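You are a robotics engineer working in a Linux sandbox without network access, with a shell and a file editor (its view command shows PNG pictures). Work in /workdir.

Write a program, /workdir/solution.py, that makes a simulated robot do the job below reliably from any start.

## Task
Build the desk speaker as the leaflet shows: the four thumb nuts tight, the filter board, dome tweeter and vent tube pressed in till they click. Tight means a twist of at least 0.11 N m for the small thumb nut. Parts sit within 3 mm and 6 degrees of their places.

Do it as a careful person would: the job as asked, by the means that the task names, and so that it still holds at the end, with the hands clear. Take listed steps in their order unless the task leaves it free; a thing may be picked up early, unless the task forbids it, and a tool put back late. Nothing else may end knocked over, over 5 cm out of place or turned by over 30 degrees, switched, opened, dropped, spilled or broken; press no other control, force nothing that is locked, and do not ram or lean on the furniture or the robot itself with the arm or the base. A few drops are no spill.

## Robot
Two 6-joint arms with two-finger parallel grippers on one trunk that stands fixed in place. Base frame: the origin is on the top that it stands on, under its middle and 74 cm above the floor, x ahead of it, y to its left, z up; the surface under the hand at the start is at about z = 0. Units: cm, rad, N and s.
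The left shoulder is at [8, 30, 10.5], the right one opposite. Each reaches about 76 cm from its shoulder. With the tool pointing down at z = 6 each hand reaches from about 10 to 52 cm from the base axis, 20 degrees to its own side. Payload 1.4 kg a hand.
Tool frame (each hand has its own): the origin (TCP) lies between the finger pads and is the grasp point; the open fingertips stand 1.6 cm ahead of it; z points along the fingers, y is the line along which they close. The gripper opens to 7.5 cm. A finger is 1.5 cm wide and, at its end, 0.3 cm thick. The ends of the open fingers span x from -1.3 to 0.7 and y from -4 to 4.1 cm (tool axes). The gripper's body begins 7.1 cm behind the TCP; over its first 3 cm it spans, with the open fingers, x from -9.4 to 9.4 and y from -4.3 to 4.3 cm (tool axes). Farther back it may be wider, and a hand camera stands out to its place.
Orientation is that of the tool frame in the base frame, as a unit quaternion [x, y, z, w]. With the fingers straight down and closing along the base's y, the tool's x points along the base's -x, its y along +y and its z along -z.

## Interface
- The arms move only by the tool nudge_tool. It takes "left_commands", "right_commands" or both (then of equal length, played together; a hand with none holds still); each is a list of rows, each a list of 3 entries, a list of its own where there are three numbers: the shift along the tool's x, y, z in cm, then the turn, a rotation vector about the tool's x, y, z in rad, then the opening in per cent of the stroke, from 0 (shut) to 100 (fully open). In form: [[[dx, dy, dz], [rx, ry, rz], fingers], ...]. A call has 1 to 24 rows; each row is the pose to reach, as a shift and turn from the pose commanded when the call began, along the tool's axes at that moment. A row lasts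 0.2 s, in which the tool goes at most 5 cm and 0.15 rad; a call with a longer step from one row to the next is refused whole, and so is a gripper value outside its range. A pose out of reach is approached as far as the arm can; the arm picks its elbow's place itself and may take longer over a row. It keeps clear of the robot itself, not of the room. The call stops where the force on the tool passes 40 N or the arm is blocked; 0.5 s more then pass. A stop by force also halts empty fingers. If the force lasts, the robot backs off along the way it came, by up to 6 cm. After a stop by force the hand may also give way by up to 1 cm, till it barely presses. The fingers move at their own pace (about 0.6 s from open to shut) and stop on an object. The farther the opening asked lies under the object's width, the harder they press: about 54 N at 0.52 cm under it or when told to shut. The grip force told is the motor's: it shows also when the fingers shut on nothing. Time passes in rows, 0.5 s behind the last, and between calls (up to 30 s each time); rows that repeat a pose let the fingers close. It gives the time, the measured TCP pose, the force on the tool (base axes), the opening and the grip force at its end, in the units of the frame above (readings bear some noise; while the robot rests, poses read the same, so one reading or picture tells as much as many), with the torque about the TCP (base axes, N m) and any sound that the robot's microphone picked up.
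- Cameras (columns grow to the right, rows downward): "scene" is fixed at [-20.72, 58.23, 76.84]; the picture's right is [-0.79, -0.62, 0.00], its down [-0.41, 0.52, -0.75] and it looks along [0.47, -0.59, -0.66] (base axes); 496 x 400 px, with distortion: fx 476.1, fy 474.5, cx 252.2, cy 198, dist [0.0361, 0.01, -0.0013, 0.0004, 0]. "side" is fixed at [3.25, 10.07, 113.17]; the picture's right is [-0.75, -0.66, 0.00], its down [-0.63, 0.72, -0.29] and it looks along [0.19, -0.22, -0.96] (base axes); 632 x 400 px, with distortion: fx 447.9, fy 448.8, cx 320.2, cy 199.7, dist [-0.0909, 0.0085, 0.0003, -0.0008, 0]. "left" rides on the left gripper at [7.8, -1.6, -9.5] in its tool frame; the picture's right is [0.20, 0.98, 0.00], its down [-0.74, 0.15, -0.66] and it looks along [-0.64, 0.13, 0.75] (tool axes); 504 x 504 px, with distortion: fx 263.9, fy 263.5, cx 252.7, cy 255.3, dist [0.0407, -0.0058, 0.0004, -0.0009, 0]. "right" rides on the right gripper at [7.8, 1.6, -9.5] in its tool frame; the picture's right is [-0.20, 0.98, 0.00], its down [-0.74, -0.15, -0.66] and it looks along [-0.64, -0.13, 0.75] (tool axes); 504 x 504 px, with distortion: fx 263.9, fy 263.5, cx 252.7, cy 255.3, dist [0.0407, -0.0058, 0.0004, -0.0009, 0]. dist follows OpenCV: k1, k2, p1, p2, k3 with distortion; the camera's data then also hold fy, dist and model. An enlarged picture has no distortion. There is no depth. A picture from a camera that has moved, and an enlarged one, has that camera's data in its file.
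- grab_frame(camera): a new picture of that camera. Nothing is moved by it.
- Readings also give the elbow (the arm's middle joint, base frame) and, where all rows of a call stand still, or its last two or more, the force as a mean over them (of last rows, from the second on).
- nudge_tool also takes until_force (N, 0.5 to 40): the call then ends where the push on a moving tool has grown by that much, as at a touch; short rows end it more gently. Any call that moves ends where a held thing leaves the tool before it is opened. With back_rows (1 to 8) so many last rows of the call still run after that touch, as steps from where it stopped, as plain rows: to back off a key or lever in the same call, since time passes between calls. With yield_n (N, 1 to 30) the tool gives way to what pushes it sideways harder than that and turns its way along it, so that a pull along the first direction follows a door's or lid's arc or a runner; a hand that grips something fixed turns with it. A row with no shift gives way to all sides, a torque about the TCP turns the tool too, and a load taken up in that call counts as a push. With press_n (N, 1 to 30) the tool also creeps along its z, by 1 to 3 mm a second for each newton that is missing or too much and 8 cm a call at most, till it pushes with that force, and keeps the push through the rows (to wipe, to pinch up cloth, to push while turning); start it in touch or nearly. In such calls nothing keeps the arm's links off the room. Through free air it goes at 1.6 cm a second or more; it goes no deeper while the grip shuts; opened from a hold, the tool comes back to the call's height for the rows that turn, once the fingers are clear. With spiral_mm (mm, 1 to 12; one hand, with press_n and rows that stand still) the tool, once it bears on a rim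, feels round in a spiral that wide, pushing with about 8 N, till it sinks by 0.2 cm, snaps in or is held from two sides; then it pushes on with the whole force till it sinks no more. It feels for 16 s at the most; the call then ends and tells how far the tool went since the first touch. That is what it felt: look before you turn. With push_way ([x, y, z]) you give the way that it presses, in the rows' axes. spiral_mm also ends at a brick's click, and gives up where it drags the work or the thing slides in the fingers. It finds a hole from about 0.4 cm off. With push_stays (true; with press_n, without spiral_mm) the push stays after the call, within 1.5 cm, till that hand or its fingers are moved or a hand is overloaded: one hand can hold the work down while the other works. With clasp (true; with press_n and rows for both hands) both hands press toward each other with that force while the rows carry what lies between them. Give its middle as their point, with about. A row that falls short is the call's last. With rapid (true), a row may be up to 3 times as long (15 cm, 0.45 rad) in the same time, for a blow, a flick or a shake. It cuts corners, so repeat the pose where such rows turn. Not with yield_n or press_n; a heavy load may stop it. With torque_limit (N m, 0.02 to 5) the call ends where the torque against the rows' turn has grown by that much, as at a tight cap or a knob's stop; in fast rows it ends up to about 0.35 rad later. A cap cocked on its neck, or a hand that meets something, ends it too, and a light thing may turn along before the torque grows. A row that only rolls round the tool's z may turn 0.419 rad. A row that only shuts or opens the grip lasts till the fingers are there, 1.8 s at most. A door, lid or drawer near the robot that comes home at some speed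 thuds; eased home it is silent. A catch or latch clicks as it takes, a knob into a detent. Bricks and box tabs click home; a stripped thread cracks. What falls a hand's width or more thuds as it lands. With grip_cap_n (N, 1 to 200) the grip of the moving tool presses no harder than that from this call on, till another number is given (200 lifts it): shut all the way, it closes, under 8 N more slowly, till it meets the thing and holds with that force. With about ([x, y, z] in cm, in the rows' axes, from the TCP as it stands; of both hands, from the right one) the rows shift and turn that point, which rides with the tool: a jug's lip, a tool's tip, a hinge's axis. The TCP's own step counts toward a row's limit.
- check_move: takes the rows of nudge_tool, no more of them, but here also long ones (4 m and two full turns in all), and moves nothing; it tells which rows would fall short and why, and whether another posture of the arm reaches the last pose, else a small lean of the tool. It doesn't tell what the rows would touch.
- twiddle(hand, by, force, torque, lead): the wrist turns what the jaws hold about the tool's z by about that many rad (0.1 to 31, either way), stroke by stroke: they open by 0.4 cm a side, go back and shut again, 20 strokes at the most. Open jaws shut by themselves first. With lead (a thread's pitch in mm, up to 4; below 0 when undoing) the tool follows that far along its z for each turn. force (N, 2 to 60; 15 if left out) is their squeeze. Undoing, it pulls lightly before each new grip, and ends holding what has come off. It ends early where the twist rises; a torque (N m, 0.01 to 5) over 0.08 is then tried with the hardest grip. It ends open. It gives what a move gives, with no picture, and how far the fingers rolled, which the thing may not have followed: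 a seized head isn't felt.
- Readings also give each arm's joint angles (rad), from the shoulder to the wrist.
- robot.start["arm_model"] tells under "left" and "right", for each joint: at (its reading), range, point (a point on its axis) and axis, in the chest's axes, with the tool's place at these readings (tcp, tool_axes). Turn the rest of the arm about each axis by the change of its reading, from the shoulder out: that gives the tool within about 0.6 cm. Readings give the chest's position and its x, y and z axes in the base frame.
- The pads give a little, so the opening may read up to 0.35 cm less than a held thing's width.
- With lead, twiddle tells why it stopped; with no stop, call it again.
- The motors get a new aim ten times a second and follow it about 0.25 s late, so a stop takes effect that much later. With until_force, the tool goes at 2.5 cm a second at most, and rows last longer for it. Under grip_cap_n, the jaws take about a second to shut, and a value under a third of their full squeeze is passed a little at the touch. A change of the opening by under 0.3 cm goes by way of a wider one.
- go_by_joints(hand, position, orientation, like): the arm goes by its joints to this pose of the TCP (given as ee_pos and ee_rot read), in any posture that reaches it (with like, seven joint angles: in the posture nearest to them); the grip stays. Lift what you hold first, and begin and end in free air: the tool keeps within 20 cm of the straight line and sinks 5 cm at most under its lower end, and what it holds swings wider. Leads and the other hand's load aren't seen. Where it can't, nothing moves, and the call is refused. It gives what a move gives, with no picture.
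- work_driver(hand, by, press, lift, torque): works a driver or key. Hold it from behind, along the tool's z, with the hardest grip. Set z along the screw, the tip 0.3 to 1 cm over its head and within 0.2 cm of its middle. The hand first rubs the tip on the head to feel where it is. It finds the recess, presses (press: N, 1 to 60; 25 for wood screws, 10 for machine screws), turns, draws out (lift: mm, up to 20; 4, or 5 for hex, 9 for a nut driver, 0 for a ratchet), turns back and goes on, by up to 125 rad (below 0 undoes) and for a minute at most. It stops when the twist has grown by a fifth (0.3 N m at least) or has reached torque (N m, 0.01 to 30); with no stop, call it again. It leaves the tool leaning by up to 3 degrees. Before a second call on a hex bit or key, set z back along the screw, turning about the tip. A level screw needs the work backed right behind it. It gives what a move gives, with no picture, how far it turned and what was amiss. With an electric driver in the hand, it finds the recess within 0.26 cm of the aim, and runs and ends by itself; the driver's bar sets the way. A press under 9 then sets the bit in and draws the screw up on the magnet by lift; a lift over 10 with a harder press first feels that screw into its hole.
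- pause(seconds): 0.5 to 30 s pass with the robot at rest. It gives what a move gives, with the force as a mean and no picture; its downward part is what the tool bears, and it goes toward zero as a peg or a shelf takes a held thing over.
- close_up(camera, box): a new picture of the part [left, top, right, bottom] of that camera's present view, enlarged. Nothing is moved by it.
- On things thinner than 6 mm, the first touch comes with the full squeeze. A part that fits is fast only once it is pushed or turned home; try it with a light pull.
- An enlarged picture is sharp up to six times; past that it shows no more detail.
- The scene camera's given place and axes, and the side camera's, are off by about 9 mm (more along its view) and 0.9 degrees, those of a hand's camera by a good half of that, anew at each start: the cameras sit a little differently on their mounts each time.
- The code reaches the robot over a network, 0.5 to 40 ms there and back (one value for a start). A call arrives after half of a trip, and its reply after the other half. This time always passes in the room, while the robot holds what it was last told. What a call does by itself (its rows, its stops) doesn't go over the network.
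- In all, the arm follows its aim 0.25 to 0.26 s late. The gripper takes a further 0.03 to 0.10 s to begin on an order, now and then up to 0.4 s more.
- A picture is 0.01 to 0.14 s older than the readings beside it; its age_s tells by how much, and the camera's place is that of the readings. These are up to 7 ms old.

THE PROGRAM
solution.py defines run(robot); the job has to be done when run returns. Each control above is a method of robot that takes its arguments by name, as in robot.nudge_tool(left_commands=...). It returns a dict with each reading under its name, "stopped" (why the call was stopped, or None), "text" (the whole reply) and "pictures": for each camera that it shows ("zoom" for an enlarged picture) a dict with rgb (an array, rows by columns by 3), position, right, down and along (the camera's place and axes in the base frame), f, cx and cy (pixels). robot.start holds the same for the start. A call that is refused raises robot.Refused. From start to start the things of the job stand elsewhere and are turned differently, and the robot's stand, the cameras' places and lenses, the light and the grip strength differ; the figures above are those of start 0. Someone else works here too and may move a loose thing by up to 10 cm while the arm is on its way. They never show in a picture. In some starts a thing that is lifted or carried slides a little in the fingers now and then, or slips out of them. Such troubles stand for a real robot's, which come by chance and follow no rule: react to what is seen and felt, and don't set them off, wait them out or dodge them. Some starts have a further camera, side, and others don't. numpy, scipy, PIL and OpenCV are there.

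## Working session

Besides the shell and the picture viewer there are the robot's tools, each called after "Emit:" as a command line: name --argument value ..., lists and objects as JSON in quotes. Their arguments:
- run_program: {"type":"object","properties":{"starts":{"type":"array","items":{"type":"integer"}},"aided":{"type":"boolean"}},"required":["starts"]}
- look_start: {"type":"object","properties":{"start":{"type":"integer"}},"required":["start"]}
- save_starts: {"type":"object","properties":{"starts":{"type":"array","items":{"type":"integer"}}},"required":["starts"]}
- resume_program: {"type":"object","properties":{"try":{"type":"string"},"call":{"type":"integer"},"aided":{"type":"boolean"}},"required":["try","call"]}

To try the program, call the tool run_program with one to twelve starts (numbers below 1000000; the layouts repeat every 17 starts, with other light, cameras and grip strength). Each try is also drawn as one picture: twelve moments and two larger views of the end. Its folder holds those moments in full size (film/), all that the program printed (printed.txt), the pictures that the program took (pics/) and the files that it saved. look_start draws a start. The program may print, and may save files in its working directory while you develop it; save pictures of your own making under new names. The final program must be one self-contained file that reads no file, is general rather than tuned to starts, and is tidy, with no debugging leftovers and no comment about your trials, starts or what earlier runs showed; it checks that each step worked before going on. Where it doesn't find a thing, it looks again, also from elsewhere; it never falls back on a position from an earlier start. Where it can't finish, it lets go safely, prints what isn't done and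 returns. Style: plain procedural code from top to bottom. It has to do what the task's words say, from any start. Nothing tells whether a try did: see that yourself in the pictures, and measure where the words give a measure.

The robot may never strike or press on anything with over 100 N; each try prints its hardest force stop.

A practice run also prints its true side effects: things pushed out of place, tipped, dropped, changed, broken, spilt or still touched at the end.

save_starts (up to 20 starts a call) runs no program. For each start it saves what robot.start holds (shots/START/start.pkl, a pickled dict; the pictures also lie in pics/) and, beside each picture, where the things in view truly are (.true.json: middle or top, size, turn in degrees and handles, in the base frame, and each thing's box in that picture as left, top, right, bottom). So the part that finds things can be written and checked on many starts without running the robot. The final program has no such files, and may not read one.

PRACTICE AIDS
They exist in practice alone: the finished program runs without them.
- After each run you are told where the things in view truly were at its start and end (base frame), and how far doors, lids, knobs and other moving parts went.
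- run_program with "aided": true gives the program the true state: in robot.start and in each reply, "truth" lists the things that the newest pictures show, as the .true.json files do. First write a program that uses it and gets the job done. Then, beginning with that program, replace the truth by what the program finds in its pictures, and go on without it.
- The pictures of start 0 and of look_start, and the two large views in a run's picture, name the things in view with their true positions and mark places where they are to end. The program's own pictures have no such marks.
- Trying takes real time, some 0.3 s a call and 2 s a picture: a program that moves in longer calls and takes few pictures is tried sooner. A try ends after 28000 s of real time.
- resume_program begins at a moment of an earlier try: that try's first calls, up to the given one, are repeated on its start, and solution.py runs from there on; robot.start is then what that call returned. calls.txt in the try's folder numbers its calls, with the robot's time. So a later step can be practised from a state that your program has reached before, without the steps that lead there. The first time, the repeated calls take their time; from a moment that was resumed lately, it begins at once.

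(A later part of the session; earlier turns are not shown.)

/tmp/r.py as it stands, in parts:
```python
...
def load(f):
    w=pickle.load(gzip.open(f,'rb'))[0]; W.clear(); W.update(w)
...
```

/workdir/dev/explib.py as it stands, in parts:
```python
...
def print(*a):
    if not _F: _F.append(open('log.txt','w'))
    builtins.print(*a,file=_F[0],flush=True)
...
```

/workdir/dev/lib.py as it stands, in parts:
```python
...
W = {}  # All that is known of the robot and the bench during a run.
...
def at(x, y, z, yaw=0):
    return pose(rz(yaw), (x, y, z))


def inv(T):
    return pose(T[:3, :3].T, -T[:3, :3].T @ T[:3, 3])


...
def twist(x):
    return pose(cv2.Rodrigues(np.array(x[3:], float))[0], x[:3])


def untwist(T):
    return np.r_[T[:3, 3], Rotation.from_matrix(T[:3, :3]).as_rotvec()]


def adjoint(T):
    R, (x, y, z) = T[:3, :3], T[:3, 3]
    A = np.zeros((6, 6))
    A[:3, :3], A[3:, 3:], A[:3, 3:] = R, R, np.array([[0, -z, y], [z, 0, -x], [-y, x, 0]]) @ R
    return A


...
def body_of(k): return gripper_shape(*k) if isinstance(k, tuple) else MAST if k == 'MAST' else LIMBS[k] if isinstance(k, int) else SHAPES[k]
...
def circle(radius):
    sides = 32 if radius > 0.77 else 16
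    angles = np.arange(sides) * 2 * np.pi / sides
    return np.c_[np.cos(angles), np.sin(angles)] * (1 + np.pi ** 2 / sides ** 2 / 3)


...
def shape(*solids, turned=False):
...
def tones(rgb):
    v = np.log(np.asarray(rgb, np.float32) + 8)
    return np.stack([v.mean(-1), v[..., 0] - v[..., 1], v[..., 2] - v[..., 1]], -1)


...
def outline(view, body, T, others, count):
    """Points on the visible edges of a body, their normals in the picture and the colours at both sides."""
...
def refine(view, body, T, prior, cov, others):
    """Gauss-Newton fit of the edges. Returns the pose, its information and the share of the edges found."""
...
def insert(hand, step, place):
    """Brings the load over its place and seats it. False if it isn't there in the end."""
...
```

```bash
cd /workdir; cat > /tmp/hf.py <<'E'
import sys,pickle,time,glob,json; sys.path.insert(0,'/workdir/dev')
import lib; from lib import *
lib.note=lambda *a:None
W['rng']=np.random.default_rng(0)
def fits_of(run):
    r='/workdir/runs/'+run; fs=sorted(f for f in glob.glob(r+'/pics/*.png') if not f.split('/')[-1].startswith('000_'))
    for f in pickle.load(open(r+'/fits.pkl','rb')):
        f['fn']=fs[f['pic']-1] if f['pic']<=len(fs) else None; yield f
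def view_of(f):
    j=json.load(open(f['fn'][:-4]+'.json')); rgb=cv2.imread(f['fn'])[:,:,::-1]
    focal,centre=np.array([j['f'],j.get('fy',j['f'])]),np.array([j['cx'],j['cy']])
    if j.get('dist') is not None:
        K = np.array([[focal[0], 0, centre[0]], [0, focal[1], centre[1]], [0, 0, 1]])
        rgb = cv2.remap(rgb, *cv2.initUndistortRectifyMap(K, np.array(j["dist"], float), None, K, rgb.shape[1::-1], cv2.CV_32FC1), cv2.INTER_LINEAR, borderMode=cv2.BORDER_REPLICATE)
    smooth=cv2.GaussianBlur(rgb.astype(np.float32),(0,0),0.7)
    return dict(smooth=smooth,image=(tones(smooth)-f['balance']).astype(np.float32),balance=f['balance'],focal=focal,centre=centre,size=np.array(rgb.shape[1::-1]),maps={})
def parts(f): return body_of(f['body']),[(body_of(k),T) for k,T in f['others'] if k is not None]
def draw(v,body,Ts,others):
    img=np.clip(v['smooth'][:,:,::-1],0,255).astype(np.uint8).copy()
    for T,c in zip(Ts,((255,0,255),(0,255,255))):
        for u in outline(v,body,T,others,500)[1]: cv2.circle(img,tuple(np.round(u*16).astype(int).tolist()),12,c,-1,cv2.LINE_AA,4)
    return img
if __name__=='__main__':
  ims=[]
  for f in fits_of('017_start87'):
    if f['kind']=='brace' and f['state']=='held' and f['pic']>=52 and len(ims)<4:
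        v=view_of(f); body,others=parts(f); G=next(T for k,T in f['others'] if isinstance(k,tuple) and k[0]==f['camera'])
        A=adjoint(inv(inv(G)@f['T'])@at(0,0,1.2)); slide=A@np.diag(np.square([.4,.01,.4,.004,.14,.004]))@A.T
        t=time.time(); c=f['cov']+slide; R=[]
        for k in range(40):
            s=f['T']@twist(np.linalg.cholesky(c)@W['rng'].standard_normal(6)); R.append(refine(v,body,s,f['T'],c,others))
        R.sort(key=lambda r:-r[2]); print(f['pic'],'old',round(f['share'],2),round(time.time()-t,1))
        for r in R[:6]: d=untwist(inv(f['T'])@r[0]); print('   %.2f'%r[2],d[:3],np.degrees(d[3:]))
        ims.append(draw(v,body,[f['fitted'],R[0][0]],others))
  cv2.imwrite('/tmp/a.png',np.hstack(ims[1:]))
E
python3 /tmp/hf.py
```

```text
52 old 0.42 2.0
   0.66 [-0.07 -0.19 -0.91] [-5.12  0.39  0.36]
   0.65 [-0.07  0.04 -0.9 ] [-3.35  0.4   0.06]
   0.65 [-0.07  0.   -0.89] [-3.63  0.41  0.1 ]
   0.65 [-0.07  0.19 -0.89] [-2.13  0.43 -0.16]
   0.65 [-0.07  0.21 -0.9 ] [-2.03  0.42 -0.18]
   0.64 [-0.07 -0.53 -0.76] [-2.06  0.58 -0.26]
52 old 0.63 2.1
   0.68 [-0.07 -0.34 -0.8 ] [-6.11  0.53  0.46]
   0.67 [-0.08 -0.19 -0.91] [-5.13  0.4   0.37]
   0.67 [-0.07 -0.52 -0.77] [-1.4   0.58 -0.38]
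   0.66 [-0.07 -0.53 -0.76] [-2.03  0.59 -0.26]
   0.66 [-0.08 -0.55 -0.9 ] [-4.61  0.41  0.29]
   0.65 [-0.08 -0.56 -0.93] [-5.39  0.3   0.49]
53 old 0.67 2.0
   0.77 [-0.01 -0.06 -0.17] [-4.41 -0.22  0.77]
   0.77 [-0.01 -0.06 -0.17] [-4.41 -0.21  0.76]
   0.77 [-0.01 -0.06 -0.17] [-4.41 -0.22  0.77]
   0.76 [-0.01 -0.06 -0.17] [-4.42 -0.24  0.78]
   0.76 [-0.01 -0.06 -0.18] [-4.44 -0.23  0.77]
   0.76 [-0.01 -0.06 -0.17] [-4.43 -0.23  0.77]
54 old 0.69 2.0
   0.74 [-0.01  0.1  -0.01] [-3.5   0.    0.25]
   0.74 [-0.01  0.09 -0.01] [-3.56  0.01  0.25]
   0.74 [-0.01  0.11 -0.01] [-3.45  0.01  0.24]
   0.74 [-0.01  0.1  -0.  ] [-3.49  0.02  0.23]
   0.74 [-0.01  0.1  -0.01] [-3.51  0.02  0.24]
   0.73 [-0.02  0.34 -0.09] [-1.93 -0.07  0.04]
```

```bash
cd /workdir; wc -l src/*; ls runs | tail -30
```

```text
    61 src/0head.py
    47 src/1arm.py
   138 src/2shapes.py
   126 src/3est.py
   187 src/4fit.py
   335 src/5see.py
   264 src/6move.py
   129 src/7survey.py
   188 src/8plan.py
   182 src/9hold.py
   380 src/9job.py
  2037 total
014_start63
014_start66
014_start67
015_start19
015_start30
015_start36
015_start47
015_start54
015_start56
015_start65
015_start68
015_start72
015_start75
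015_start77
015_start78
016_start3
016_start4
016_start5
017_start101
017_start104
017_start85
017_start86
017_start87
017_start88
017_start89
017_start90
017_start92
017_start94
017_start95
017_start98
```

```bash
cd /workdir; cat src/0head.py src/1arm.py
```

```text
"""Builds the desk speaker: finds the parts with the hand cameras, then fits them in the leaflet's order."""
from itertools import islice, product

import cv2
import numpy as np
from scipy.ndimage import gaussian_filter1d, median_filter, minimum_filter1d
from scipy.spatial import ConvexHull
from scipy.spatial.transform import Rotation

W = {}  # All that is known of the robot and the bench during a run.


# ---------------------------------------------------------------- poses

def rx(a):
    return np.array([[1, 0, 0], [0, np.cos(a), -np.sin(a)], [0, np.sin(a), np.cos(a)]])


def ry(a):
    return np.array([[np.cos(a), 0, np.sin(a)], [0, 1, 0], [-np.sin(a), 0, np.cos(a)]])


def rz(a):
    return np.array([[np.cos(a), -np.sin(a), 0], [np.sin(a), np.cos(a), 0], [0, 0, 1]])


def pose(R, p=0):
    T = np.eye(4)
    T[:3, :3], T[:3, 3] = R, p
    return T


def at(x, y, z, yaw=0):
    return pose(rz(yaw), (x, y, z))


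def inv(T):
    return pose(T[:3, :3].T, -T[:3, :3].T @ T[:3, 3])


def apply(T, points):
    return np.asarray(points) @ T[:3, :3].T + T[:3, 3]


def twist(x):
    return pose(cv2.Rodrigues(np.array(x[3:], float))[0], x[:3])


def untwist(T):
    return np.r_[T[:3, 3], Rotation.from_matrix(T[:3, :3]).as_rotvec()]


def adjoint(T):
    R, (x, y, z) = T[:3, :3], T[:3, 3]
    A = np.zeros((6, 6))
    A[:3, :3], A[3:, 3:], A[:3, 3:] = R, R, np.array([[0, -z, y], [z, 0, -x], [-y, x, 0]]) @ R
    return A


def upright(T, z):
    return at(T[0, 3], T[1, 3], z, np.arctan2(T[1, 0] - T[0, 1], T[0, 0] + T[1, 1]))
# ---------------------------------------------------------------- the arms

HANDS = ("left", "right")
BASE = {"left": np.array([6.0, 30.0, 10.5]), "right": np.array([6.0, -30.0, 10.5])}
SIGN = {"left": np.array([-1.0, 1, 1, 1, 1, 1]), "right": np.array([1.0, 1, 1, 1, -1, -1])}
LOW = np.array([-2.583, -1.536, 0.5, -1.536, 0.035, -2.059])
HIGH = np.array([3.019, 2.059, 3.054, 1.536, 3.107, 2.059])
LINKS = np.array([(0, 0, 0), (2, 0, 0), (0, 0, 26.405), (24.5, 0, 6.0), (0, 0, -7.4), (0, 0, 0)])
AXES = np.eye(3)[[2, 1, 1, 1, 0, 2]]
ZERO = np.array([0, 0, 1, 1, 1, 0]) * np.pi / 2
DOWN = np.diag([-1.0, 1.0, -1.0])
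FLANGE = pose(DOWN, (-4.4, 0, -16.63))


def chain(hand, q, errors=None):
    """Frames of the arm's foot, of its six joints and of the tool, each shifted and turned by its error."""
    steps = [pose(turn(angle), link) for turn, angle, link in zip((rz, ry, ry, ry, rx, rz), SIGN[hand] * (q - ZERO), LINKS)]
    frames = [np.eye(4)]
    for k, step in enumerate([at(*BASE[hand]), *steps, FLANGE]):
        frames.append(frames[-1] @ step if errors is None else frames[-1] @ step @ twist(errors[k]))
    return np.array(frames[1:])


def joint_angles(hand, T):
    """Angles that bring the tool of a faultless arm to a pose; out of reach the elbow comes out straight."""
    wrist = T @ inv(FLANGE)
    x, y, z = wrist[:3, 3] - BASE[hand]
    yaw = np.arctan2(y, x)
    M = rz(-yaw) @ wrist[:3, :3]
    pitch = np.arctan2(M[0, 2], M[2, 2])
    out, up = np.hypot(x, y) - 2 + 7.4 * np.sin(pitch), z + 7.4 * np.cos(pitch)
    upper, fore = 26.405, np.hypot(24.5, 6.0)
    bend = np.arccos(np.clip((out ** 2 + up ** 2 - upper ** 2 - fore ** 2) / (2 * upper * fore), -1, 1))
    shoulder = np.arctan2(out, up) - np.arctan2(fore * np.sin(bend), upper + fore * np.cos(bend))
    elbow = bend + np.arctan2(6.0, 24.5)
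    turns = [yaw, shoulder, elbow - np.pi / 2, pitch + np.pi / 2 - shoulder - elbow, -np.arcsin(np.clip(M[1, 2], -1, 1)), np.arctan2(M[1, 0], M[1, 1])]
    return SIGN[hand] * turns + ZERO


def joint_room(q):
    return min((q - LOW).min(), (HIGH - q).min())


def camera_mount(hand):
    s = 1 if hand == "left" else -1
    axes = np.array([[0.2025 * s, -0.7385, -0.6431], [0.9792, 0.1528 * s, 0.1329 * s], [0, -0.6567, 0.7542]])
    return twist(untwist(pose(axes, (7.8, -1.62 * s, -9.48))))
```

```bash
cd /workdir; cat src/2shapes.py src/3est.py
```

```text
# ---------------------------------------------------------------- shapes

# Colours as (lightness, red - green, blue - green) of the logarithms, with their spreads.
COLOURS = {
    "mat": ((-0.07, -0.205, -0.18), (0.3, 0.033, 0.033)),
    "oak": ((0.1, 0.21, -0.5), (0.45, 0.08, 0.12)),
    "walnut": ((-0.45, 0.28, -0.28), (0.42, 0.09, 0.09)),
    "pale": ((0.25, 0.19, -0.34), (0.38, 0.06, 0.08)),
    "ply": ((0.35, 0.13, -0.21), (0.38, 0.065, 0.085)),
    "black": ((-0.65, -0.01, -0.02), (0.4, 0.05, 0.055)),
    "hole": ((-1.1, 0.3, -0.35), (0.5, 0.2, 0.22)),
    "grey": ((0.1, -0.01, 0.01), (0.3, 0.035, 0.035)),
    "slate": ((-0.35, -0.04, -0.01), (0.42, 0.045, 0.055)),
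    "green": ((-0.48, -0.5, -0.32), (0.3, 0.14, 0.09)),
    "blue": ((-0.2, -0.42, 0.48), (0.3, 0.12, 0.14)),
    "copper": ((-0.5, 0.46, -0.72), (0.42, 0.14, 0.35)),
    "yellow": ((0.0, 0.15, -0.82), (0.3, 0.06, 0.14)),
    "brass": ((-0.3, 0.18, -1.0), (0.45, 0.1, 0.22)),
    "steel": ((0.15, 0.0, -0.03), (0.38, 0.05, 0.07)),
}
COLOUR_NAMES = [*COLOURS, "finger", "backdrop"]
SIDES = (-1, 1)
CORNERS = [(a, b) for a in SIDES for b in SIDES]


def solid(points, colour, hole=False):
    """A convex piece; a hole is cut out of the pieces listed before it."""
    points = np.array(points, float)
    hull = ConvexHull(points)
    planes = hull.equations
    face, k = np.nonzero(hull.neighbors > np.arange(len(planes))[:, None])
    other = hull.neighbors[face, k]
    bent = np.sum(planes[face, :3] * planes[other, :3], 1) < 0.9999
    face, k, other = face[bent], k[bent], other[bent]
    return dict(points=points, ends=np.c_[hull.simplices[face, (k + 1) % 3], hull.simplices[face, (k + 2) % 3]],
                faces=np.stack([planes[face, :3], planes[other, :3]], 1), colour=COLOUR_NAMES.index(colour), hole=hole,
                planes=planes[np.unique(np.round(planes, 4) + 0.0, axis=0, return_index=True)[1]])


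def box(xs, ys, zs, colour):
    return solid([(x, y, z) for x in xs for y in ys for z in zs], colour)


def circle(radius):
    sides = 32 if radius > 0.77 else 16
    angles = np.arange(sides) * 2 * np.pi / sides
    return np.c_[np.cos(angles), np.sin(angles)] * (1 + np.pi ** 2 / sides ** 2 / 3)


def lathe(x, y, profile, colour, hole=False):
    """A round piece from its (radius, height) profile."""
    ring = circle(max(r for r, z in profile))
    return solid([(x + r * c, y + r * s, z) for r, z in profile for c, s in ring], colour, hole)


def bore(x, y, radius, zs, colour):
    return lathe(x, y, [(radius, z) for z in zs], colour, True)


def shape(*solids, turned=False):
    first = np.cumsum([0] + [len(s["points"]) for s in solids])
    points = np.vstack([s["points"] for s in solids])
    middle = (points.min(0) + points.max(0)) / 2
    return dict(points=points, ends=np.vstack([s["ends"] + n for s, n in zip(solids, first)]),
                faces=np.vstack([s["faces"] for s in solids]), planes=np.vstack([s["planes"] for s in solids]).astype(np.float32),
                starts=np.cumsum([0] + [len(s["planes"]) for s in solids])[:-1],
                colour=np.array([s["colour"] for s in solids]), hole=np.array([s["hole"] for s in solids]),
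                lids=np.concatenate([s["hole"] & (np.abs(s["planes"][:, 2]) > 0.999) for s in solids]),
                turned=turned, middle=middle, radius=np.linalg.norm(points - middle, axis=1).max())


def cabinet_shape():
    pieces = [box((-11.5, 11.5), (-7, 7), (0, 1.2), "oak"), lathe(-4.6, 0, [(0.52, 1.2), (0.52, 2.4), (0.32, 3.2)], "pale")]
    for k in SIDES:
        pieces += [box((-9.1, 9.1), (7 * k, 5.8 * k), (1.2, 7.2), "oak"), box((11.5 * k, 10.3 * k), (-4.6, 4.6), (1.2, 7.2), "oak"),
                   box((6.2 + 2.02 * k, 6.2 + 2.35 * k), (-3.15, 3.15), (1.2, 1.58), "hole"),
                   box((4.18, 8.22), (2.82 * k, 3.15 * k), (1.2, 1.58), "hole")]
    for a, b in CORNERS:
        pieces += [box((11.5 * a, 9.1 * a), (7 * b, 4.6 * b), (1.2, 7.2), "walnut"), bore(10.3 * a, 5.8 * b, 0.41, (5.3, 7.2), "hole"),
                   box((1.8 + 0.48 * a, 1.8 + 1.08 * a), (5.2 * b, 5.8 * b), (1.2, 6.95), "pale")]
    return shape(*pieces)


def brace_pieces(z):
    windows = [[(x, 2.6 * k + 1.52 * c, z + 2.6 + 1.52 * s) for x in (-0.45, 0.45) for c, s in circle(1.52)] for k in SIDES]
    return [box((-0.45, 0.45), (-5.75, 5.75), (z, z + 5.9), "ply")] + [solid(window, "ply", True) for window in windows]


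def gripper_shape(hand, gap):
    half, side = gap / 2, 1 if hand == "right" else -1
    pieces = [box((0.68, -4), (side * (-half - 2.5), side * (3.3 - half)), (-6.2, -6.65), "finger"),
              box((-0.6, -9.4), (-4.2, 4.2), (-7.1, -14), "finger")]
    for k in SIDES:
        tip, knee, root = ([(x, k * (half + y), z) for x in (0.68, back) for y in (inner, outer)] for z, back, inner, outer in FINGER)
        pieces += [solid(tip + knee, "finger"), solid(knee + root, "finger"),
                   box((0.68, -6.6), (k * (half + 0.52), k * (half + 2.5)), (-5.09, -5.9), "finger")]
    return shape(*pieces)


# Sections of a finger: tool z, its back edge, and its inner and outer face beyond half the opening.
FINGER = ((1.6, -0.4, -0.045, 0.33), (-0.87, -2.69, 0.107, 0.736), (-5.09, -6.6, 0.368, 2.495))
HOLDER = [box((-2.5, -0.54), (-7.5, 7.5), (0, 1.75), "pale"), box((0.54, 8.5), (-7.5, 7.5), (0, 1.75), "pale"),
          box((-0.54, 0.54), (-7.5, 7.5), (0, 0.6), "pale")] + [bore(6, 1.8 * n, 0.42, (0.6, 1.75), "hole") for n in (-3, -1, 1, 3)]
SHAPES = {
    "mat": shape(box((-300, 300), (-300, 300), (-1, 0), "mat")),
    "backdrop": shape(box((-300, 300), (-300, 300), (100, 101), "backdrop")),
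    "cabinet": cabinet_shape(),
    "baffle": shape(box((-11.5, 11.5), (-7, 7), (0, 1.2), "oak"), bore(-4.6, 0, 4.04, (0, 1.2), "oak"),
                    bore(6.2, 2.7, 1.72, (0, 1.2), "oak"), bore(6.2, -3.4, 1.52, (0, 1.2), "oak"),
                    *[bore(10.3 * a, 5.8 * b, 0.42, (0, 1.2), "hole") for a, b in CORNERS],
                    *[lathe(-4.6 + 3.32 * a, 3.32 * b, [(0.225, 1.2), (0.225, 2.6)], "steel") for a, b in CORNERS]),
    "holder": shape(*HOLDER, *brace_pieces(0.6)),
    "empty holder": shape(*HOLDER),
    "brace": shape(*brace_pieces(0)),
    "driver": shape(lathe(0, 0, [(3, 0), (3, 2)], "black"), lathe(0, 0, [(2.5, 2), (3.9, 3.62)], "black"),
                    lathe(0, 0, [(5.5, 3.62), (5.5, 4.02)], "black"), lathe(0, 0, [(1.1, 2.8), (3.245, 4.02)], "yellow", True),
                    lathe(0, 0, [(1.12, 2.8), (1.12, 5.6), (0.97, 6.15), (0.56, 6.57), (0.1, 6.72)], "copper"), turned=True),
    "board": shape(box((-2, 2), (-2.8, 2.8), (0, 0.6), "green"), box((-1.39, 1.39), (-2.29, -0.9), (0.6, 2.6), "blue"),
                   lathe(0, 1.1, [(1.4, 0.6), (1.4, 0.8)], "black"), lathe(0, 1.1, [(1.26, 0.8), (1.26, 2.4)], "copper"),
                   lathe(0, 1.1, [(1.4, 2.4), (1.4, 2.6)], "black")),
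    "ring": shape(lathe(0, 0, [(2.6, 0), (2.7, 0.1), (2.7, 2.1), (2.6, 2.2)], "grey"), bore(0, 0, 0.6, (0, 2.2), "slate"), turned=True),
    "tweeter": shape(lathe(0, 0, [(1.7, 0), (1.7, 1.8)], "black"), lathe(0, 0, [(2.6, 1.8), (2.6, 2.6), (2.5, 2.7)], "black"),
                     lathe(0, 0, [(1.2, 2.1), (2, 2.7)], "black", True), lathe(0, 0, [(1.08, 2.1), (0.78, 2.35), (0.3, 2.5)], "slate"), turned=True),
    "tube": shape(lathe(0, 0, [(1.5, 0), (1.5, 3.6)], "slate"), lathe(0, 0, [(2, 3.6), (2, 4.4), (1.9, 4.5)], "slate"),
                  lathe(0, 0, [(1.26, 3.98), (1.59, 4.5)], "slate", True), bore(0, 0, 1.26, (0, 4.03), "slate"), turned=True),
    "nut": shape(lathe(0, 0, [(0.555, 0), (0.555, 0.52)], "brass"),
                 lathe(0, 0, [(0.82, 0.52), (0.886, 0.585), (0.886, 1.335), (0.82, 1.4)], "brass"), bore(0, 0, 0.3, (0, 1.4), "brass"), turned=True),
    "dowel": shape(lathe(0, 0, [(0.285, 0), (0.39, 0.105), (0.39, 2.895), (0.285, 3)], "walnut"), turned=True),
}
# The leaflet's stand, from the middle of its front edge; it leans back.
LEAFLET = shape(solid([(x, y, z) for x, z in ((-0.5, 0), (11.5, 27), (14, 27), (20, 0)) for y in (-22, 22)], "steel"))
# The mast between the arms, and what rides on the frame of each joint.
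MAST = shape(lathe(0, 0, [(4.5, 0), (4.5, 10)], "slate"), lathe(0, 0, [(2.5, 10), (2.5, 40)], "slate"))
LIMBS = (shape(box((-4, 4), (-10, 10), (-10.5, -9.5), "black"), lathe(0, 0, [(4.5, -9.5), (4.5, 4)], "black")),
         shape(box((-4, 4), (-4, 4), (-4, 30), "steel")), shape(box((-4, 28), (-3.5, 3.5), (-1, 9.5), "steel")),
         shape(box((-4, 4), (-4, 4), (-11, 3.5), "black")), shape(box((-4, 4), (-4, 4), (-5, 3), "black")))
# The room round an arm's foot that its own hand, and that the other hand, has to stay out of.
KEEP_OUT = [shape(lathe(0, 0, [(radius, 2), (radius, top)], "black")) for radius, top in ((5.8, 11), (6.5, 25))]
# ---------------------------------------------------------------- one Kalman filter for the arms' faults and the things' poses

ARM_STATES = 72
SLACK, OFFSET, SAG, PLAY, MOUNT = (np.arange(42 + 6 * k, 48 + 6 * k) for k in range(5))
SLACK_SPREAD = np.array([0.04] * 3 + [0.0018] * 3)
ARM_SPREAD = np.r_[[0.2] * 3, [0.012] * 3, np.tile([0.1] * 3 + [0.006] * 3, 6), SLACK_SPREAD,
                   [0.045] * 6, [0.01] * 6, [0.003] * 6, 0.35, 0.35, 0.7, [0.007] * 3]
FIT_NOISE = np.diag(np.square([0.012] * 3 + [0.0012] * 3))
LINK_MASSES = np.array([0, 0.6, 1.0, 0.6, 0.5, 0.9])


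def true_chain(hand, q):
    """Where the arm's frames really are at these joint readings, and how their errors depend on the arm's states."""
    frames = chain(hand, q)
    centres = (frames[1:-1, :3, 3] + frames[2:, :3, 3]) / 2
    E = np.eye(48, ARM_STATES)
    for k, frame in enumerate(frames[1:-1]):
        lever, axis = LINK_MASSES[k:] @ (centres[k:] - frame[:3, 3]), frame[:3, :3] @ AXES[k]
        torque = (axis[1] * lever[0] - axis[0] * lever[1]) / 40
        E[6 * k + 9:6 * k + 12, [OFFSET[k], SAG[k], PLAY[k]]] = np.outer(AXES[k], (SIGN[hand][k], torque, W[hand]["play"][k]))
    return chain(hand, q, (E @ W["x"][W[hand]["states"]]).reshape(8, 6)), E


def true_tool(hand, q):
    """Where the tool really is at these joint readings, and how that depends on the state."""
    frames, E = true_chain(hand, q)
    back, J = inv(frames[-1]), np.zeros((6, len(W["x"])))
    J[:, W[hand]["states"]] = np.hstack([adjoint(back @ frame) for frame in frames]) @ E
    return frames[-1], J


def readings_for(hand, T):
    """The joint readings at which the tool really is at this pose."""
    aim = T
    for _ in range(4):
        q = joint_angles(hand, aim) - W["x"][W[hand]["states"][OFFSET]]
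        aim = aim @ inv(true_chain(hand, q)[0][-1]) @ T
    return q


def placed(thing):
    """Pose of a hand, camera or thing in the base frame, and how that depends on the state."""
    if thing is None:
        return np.eye(4), np.zeros((6, len(W["x"])))
    if "q" in thing:
        return true_tool(thing["hand"], thing["q"])
    (T, J), slot = placed(thing["on"]), thing["slot"]
    offset = thing["T"] @ twist(W["x"][slot])
    J = adjoint(inv(offset)) @ J
    J[:, slot] += np.eye(6)
    return T @ offset, J


def where(thing):
    return placed(thing)[0]


def relative(viewer, thing):
    """Pose of a thing as seen from another, how that depends on the state, and its covariance."""
    (V, by_viewer), (T, by_thing) = placed(viewer), placed(thing)
    J = by_thing - adjoint(inv(T) @ V) @ by_viewer
    return inv(V) @ T, J, J @ W["P"] @ J.T + FIT_NOISE


def put(thing, on, T, spread):
    """Forgets a thing's pose and starts from this one, given in the frame of what it is on."""
    if "slot" not in thing:
        thing["slot"] = np.arange(6) + len(W["x"])
        W["x"], W["P"] = np.pad(W["x"], (0, 6)), np.pad(W["P"], (0, 6))
    slot = thing["slot"]
    W["x"][slot], W["P"][slot], W["P"][:, slot] = 0, 0, 0
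    thing.update(on=on, T=T)
    loosen(thing, spread)


def loosen(thing, spread):
    W["P"][np.ix_(thing["slot"], thing["slot"])] += np.diag(np.square(spread)) if np.ndim(spread) == 1 else spread


def fuse(camera, thing, T, information):
    """Iterated update with a fitted pose and the information of its edges."""
    x, P = W["x"], W["P"]
    for _ in range(3):
        expected, J, S = relative(camera, thing)
        W["x"] = x + P @ J.T @ np.linalg.solve(S, untwist(inv(expected) @ T) + J @ (W["x"] - x))
    P = P - P @ J.T @ np.linalg.solve(np.eye(6) + information @ S, information) @ J @ P
    W["P"] = (P + P.T) / 2


def read_arms(reply):
    for hand in HANDS:
        arm = W[hand]
        q = np.delete(np.array(reply[hand + "_joint angles"], float), 2)
        frames = chain(hand, q)
        J = np.array([np.cross(s * frame[:3, :3] @ axis, frames[-1, :3, 3] - frame[:3, 3]) for frame, axis, s in zip(frames[1:], AXES, SIGN[hand])])
        q = q + J @ np.linalg.solve(J.T @ J + 100 * np.eye(3), reply[hand + "_ee_pos"] - frames[-1, :3, 3])
        moved, slack = q - arm.get("q", q), arm["states"][SLACK]
        kept = np.exp(-np.linalg.norm(moved) / 0.4)
        W["x"][slack] *= kept
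        W["P"][slack] *= kept
        W["P"][:, slack] *= kept
        W["P"][slack, slack] += (1 - kept ** 2) * SLACK_SPREAD ** 2
        gap = reply[hand + "_finger_gap"]
        arm.update(q=q, play=np.clip(arm["play"] + moved * SIGN[hand] / 0.004, -1, 1), gap=gap)
        if abs(gap - arm.get("drawn", -1)) > 0.01:
            arm.update(shape=gripper_shape(hand, gap), drawn=gap)


def begin(robot):
    W.clear()
    W.update(robot=robot, x=np.zeros(2 * ARM_STATES), P=np.diag(np.tile(ARM_SPREAD, 2) ** 2), rng=np.random.default_rng(0),
             working=None, clicked=False, disturbed=False, views=[], unseen=np.ones(len(CELLS)), cameras={})
    for k, hand in enumerate(HANDS):
        W[hand] = dict(hand=hand, kind="gripper", states=np.arange(ARM_STATES) + k * ARM_STATES, play=np.zeros(6), opening=7.5, load=None)
        W["cameras"][hand] = dict(name=hand, on=W[hand], T=camera_mount(hand), slot=W[hand]["states"][MOUNT])
    for name, picture in robot.start["pictures"].items():
        if name not in HANDS:
            W["cameras"][name] = dict(name=name)
            axes = np.array([picture["right"], picture["down"], picture["along"]]).T
            put(W["cameras"][name], None, twist(untwist(pose(axes, picture["position"]))), [0.6, 0.6, 1.2, 0.012, 0.012, 0.012])
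        W["cameras"][name].update(balance=np.array([4.8, 0, 0]), trust=1e-4, focal=picture["f"], centre=(picture["cx"], picture["cy"]),
                                  size=np.array(picture["rgb"].shape[1::-1]))
    W["things"] = [unfound(kind) for kind in PARTS]
    call("pause", seconds=0.5)
    for hand in HANDS:
        W[hand]["aimed"] = chain(hand, W[hand]["q"])[-1]
```

```bash
cd /workdir; cat src/4fit.py
```

```text
# ---------------------------------------------------------------- fitting a shape to a picture

def cast(scene, rays):
    """Depth, colour and index of what the camera's rays meet first; scene lists (shape, pose in the camera)."""
    depth, colour, which = np.full(len(rays), 1e4), np.zeros(len(rays), int), np.full(len(rays), -1)
    unit = rays / np.linalg.norm(rays, axis=1)[:, None]
    for n, (body, T) in enumerate(scene):
        centre = apply(T, body["middle"])
        near = np.nonzero(centre @ centre - np.maximum(unit @ centre, 0) ** 2 < body["radius"] ** 2)[0]
        if not len(near):
            continue
        normals = body["planes"][:, :3]
        slope = (rays[near] @ T[:3, :3]).astype(np.float32) @ normals.T + np.float32(1e-9)
        t = -(normals @ inv(T)[:3, 3] + body["planes"][:, 3]).astype(np.float32) / slope
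        enter = np.maximum.reduceat(np.where(slope < 0, t, -1e4), body["starts"], axis=1)
        leave = np.minimum.reduceat(np.where(slope > 0, t, 1e4), body["starts"], axis=1)
        tint = np.tile(body["colour"], (len(near), 1))
        for h in np.nonzero(body["hole"])[0]:
            first, last = enter[:, h:h + 1], leave[:, h:h + 1]
            inside = (first < last) & (enter[:, :h] > first - 0.01) & (enter[:, :h] < last) & ~body["hole"][:h]
            enter[:, :h] = np.where(inside, last + 0.005, enter[:, :h])
            tint[:, :h][inside] = body["colour"][h]
        enter[(enter >= leave) | (enter < 0) | body["hole"]] = 1e4
        nearest = np.arange(len(near)), enter.argmin(1)
        front = enter[nearest] < depth[near]
        depth[near[front]], colour[near[front]], which[near[front]] = enter[nearest][front], tint[nearest][front], n
    return depth, colour, which


def tones(rgb):
    v = np.log(np.asarray(rgb, np.float32) + 8)
    return np.stack([v.mean(-1), v[..., 0] - v[..., 1], v[..., 2] - v[..., 1]], -1)


def likeness(image, colour):
    """How well pixels match a colour, from 0 to 1. A finger is darker and duller than whatever is behind it."""
    if colour not in COLOURS:
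        vivid = np.tanh(2.5 * (image[..., 0] + 3 * np.hypot(image[..., 1], image[..., 2] + 0.02) + 0.15))
        return (1 + vivid) / 2 if colour == "backdrop" else (1 - vivid) / 2
    mean, spread = np.array(COLOURS[colour], np.float32)
    return 1 / (1 + np.sum(((image - mean) / spread) ** 2, -1) / 6) ** 3


def colour_map(view, colour):
    if colour not in view["maps"]:
        view["maps"][colour] = likeness(view["image"], colour)
    return view["maps"][colour]


def lookup(image, uv):
    return cv2.remap(image, np.ascontiguousarray(uv, np.float32), None, cv2.INTER_LINEAR)


def project(view, points):
    return points[..., :2] / np.maximum(points[..., 2:], 0.1) * view["focal"] + view["centre"]


def rays_of(view, uv):
    return np.c_[(uv - view["centre"]) / view["focal"], np.ones(len(uv))]


def in_view(view, uv, margin):
    return np.all((uv > margin) & (uv < view["size"] - 1 - margin), -1)


def flow(view, T, points):
    """Motion of the body's points in the picture for a small shift and turn of the body in its own axes."""
    p = apply(T, points)
    J = np.zeros((len(p), 2, 3))
    J[:, [0, 1], [0, 1]], J[:, :, 2] = view["focal"] / p[:, 2:], -view["focal"] * p[:, :2] / p[:, 2:] ** 2
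    J = J @ T[:3, :3]
    return np.concatenate([J, np.cross(points[:, None], J)], 2)


def outline(view, body, T, others, count):
    """Points on the visible edges of a body, their normals in the picture and the colours at both sides."""
    a, b = body["points"][body["ends"][:, 0]], body["points"][body["ends"][:, 1]]
    facing = np.einsum("ijk,ik->ij", body["faces"], inv(T)[:3, 3] - a) > 0
    edge = (facing[:, 0] != facing[:, 1]) | (np.sum(body["faces"][:, 0] * body["faces"][:, 1], 1) < 0.8)
    edge &= (apply(T, a)[:, 2] > 1) & (apply(T, b)[:, 2] > 1)
    a, b = a[edge], b[edge]
    along = project(view, apply(T, b)) - project(view, apply(T, a))
    length = np.minimum(np.linalg.norm(along, axis=1), 1200) + 1e-6
    marks = np.arange(0.5, length.sum(), max(2.0, length.sum() / count))
    k = np.searchsorted(np.cumsum(length), marks)
    points = a[k] + ((np.cumsum(length)[k] - marks) / length[k])[:, None] * (b - a)[k]
    z, uv = apply(T, points)[:, 2], project(view, apply(T, points))
    normal = along[k, ::-1] * [1, -1] / (np.linalg.norm(along[k], axis=1)[:, None] + 1e-9)
    scene = [(body, T)] + others
    keep = np.nonzero(in_view(view, uv, 5))[0]
    keep = keep[cast(scene, rays_of(view, uv[keep]))[0] > z[keep] - 0.06]
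    beside = np.vstack([uv[keep] - 2 * normal[keep], uv[keep] + 2 * normal[keep]])
    depth, colour, which = (v.reshape(2, -1) for v in cast(scene, rays_of(view, beside)))
    z, step = z[keep], 2 * z[keep] / view["focal"][0]
    shows = (colour[0] != colour[1]) | (np.abs(np.sum(z / depth, 0) - 2) * z > 0.5 * step)
    good = shows & np.any(which == 0, 0) & np.all((which == 0) | (depth > z - 3 * step), 0)
    return points[keep[good]], uv[keep[good]], normal[keep[good]], colour[:, good]


def colour_scores(view, body, T, others, shifts, reach):
    """How well the colours at both sides of the edges agree, for each small change of the pose."""
    points, uv, normal, _ = outline(view, body, T, others, 500)
    if len(uv) < 8:
        return np.full(len(shifts), -4.0)
    probes = np.vstack([uv - reach * normal, uv + reach * normal])
    colours = cast([(body, T)] + others, rays_of(view, probes))[1]
    J = np.tile(flow(view, T, points), (2, 1, 1)).astype(np.float32)
    places = probes.astype(np.float32) + np.einsum("nia,ka->kni", J, shifts.astype(np.float32), optimize=True)
    scores = [np.log(0.03 + lookup(colour_map(view, COLOUR_NAMES[c]), places[:, colours == c])).sum(1) for c in np.unique(colours)]
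    return sum(scores) / len(probes)


def blur_of(view, body, T, cov):
    """By how many pixels the body may be off."""
    J = flow(view, T, body["middle"] + np.vstack([np.eye(3), -np.eye(3)]) * body["radius"] * 0.3)
    return np.sqrt(np.median(np.einsum("nia,ab,nib->n", J, cov, J)))


def search(view, body, T, cov, others):
    """Coarse pose, by drawing poses ever closer round those whose colours agree best."""
    x, spread, weights = np.zeros(6), cov, np.linspace(1, 0.05, 25) ** 2
    scale = view["focal"][0] / max(apply(T, body["middle"])[2], 3)
    for turn in range(6):
        shifts = W["rng"].standard_normal((1500 if turn < 2 else 500, 6)) @ np.linalg.cholesky(spread).T
        reach = np.clip(0.4 * blur_of(view, body, T, spread), 2, max(2, min(0.45, body["radius"] / 6) * scale))
        draws = x + shifts
        scores = 60 * colour_scores(view, body, T @ twist(x), others, shifts, reach) - 0.5 * np.sum(draws @ np.linalg.inv(cov) * draws, 1)
        best = draws[np.argsort(-scores)[:25]]
        x, spread = weights @ best / weights.sum(), 0.8 * np.cov(best.T, aweights=weights) + 0.12 * spread
    return T @ twist(x)


def edge_candidates(view, uv, normal, colours):
    """Offsets along each normal where an edge shows, and how much it looks like the expected one."""
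    line = uv[:, None] + np.arange(-13, 14)[None, :, None] * normal[:, None]
    rgb = sum(lookup(view["smooth"], line + k * normal[:, None, ::-1] * [1, -1]) for k in (-1, 0, 1)) / 3
    profile, change = tones(rgb) - view["balance"], rgb[:, 4:-2] - rgb[:, 2:-4]
    step = np.sqrt(change.mean(2) ** 2 + 2 * (change[..., 0] - change[..., 1]) ** 2 + (change[..., 2] - change[..., 1]) ** 2)
    power = 1 / (1 + (0.08 * (rgb[:, 3:-3].mean(2) + 25) / (step + 1e-6)) ** 2)
    for side, beside in zip(colours, (profile[:, :-6], profile[:, 6:])):
        for c in np.unique(side):
            power[side == c] *= 0.1 + likeness(beside[side == c], COLOUR_NAMES[c]) ** 0.5
    before, middle, after = step[:, :-2], step[:, 1:-1], step[:, 2:]
    peak = (middle >= before) & (middle > after)
    offsets = np.arange(-9, 10) + 0.5 * (before - after) / np.minimum(before - 2 * middle + after, -1e-6)
    return np.where(peak, offsets, 99), power[:, 1:-1] * peak


def refine(view, body, T, prior, cov, others):
    """Gauss-Newton fit of the edges. Returns the pose, its information and the share of the edges found."""
    belief = np.linalg.inv(cov)
    for span in (9, 5, 3, 2):
        points, uv, normal, colours = outline(view, body, T, others, 1600)
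        if len(uv) < 8:
            return T, np.zeros((6, 6)), 0.0
        offsets, power = edge_candidates(view, uv, normal, colours)
        J = np.einsum("ni,nia->na", normal, flow(view, T, points)) * [1, 1, 1, 1, 1, not body["turned"]]
        x, gap = np.zeros(6), untwist(inv(prior) @ T)
        for width in np.geomspace(span, span / 2, 4):
            error = offsets - (J @ x)[:, None]
            weight = power / (1 + (error / width) ** 2) ** 2
            chosen = np.arange(len(uv)), weight.argmax(1)
            w = weight[chosen] * min(1, 40 / (weight[chosen].sum() + 1e-9)) / max(0.7, width / 2) ** 2
            information = (J.T * w) @ J
            x = x + np.linalg.solve(information + belief, J.T @ (w * error[chosen]) - belief @ (gap + x))
        T = T @ twist(x)
    return T, information, float(np.mean(weight[chosen] > 0.12))


def agreement(view, body, T, others):
    """The share of a body that is in sight, how many pixels that is, and the shares of them in its colours and in those behind it."""
    corners = apply(T, body["points"])
    if corners[:, 2].max() < 2:
        return 0, 0, 0, 0
    corners = project(view, corners[corners[:, 2] > 1])
    low, high = np.clip(corners.min(0), -300, 800), np.clip(corners.max(0), -300, 800)
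    uv = np.stack(np.meshgrid(*np.linspace(low, high, 24).T), -1).reshape(-1, 2)
    uv = uv[cast([(body, T)], rays_of(view, uv))[2] == 0]
    _, colours, which = cast([(body, T)] + others, rays_of(view, uv))
    seen = (which == 0) & in_view(view, uv, 2)
    if not seen.any():
        return 0, 0, 0, 0
    pixels = lookup(view["image"], uv[None, seen])[0]
    like = np.array([likeness(pixels, name) for name in COLOUR_NAMES])
    own, behind = (like[c, np.arange(len(pixels))] for c in (colours[seen], cast(others, rays_of(view, uv[seen]))[1]))
    area = seen.sum() * np.prod(high - low) / 23 ** 2
    return seen.mean(), area, np.mean(own > np.maximum(0.04, like[0])), np.mean(behind > np.maximum(0.04, own))
```

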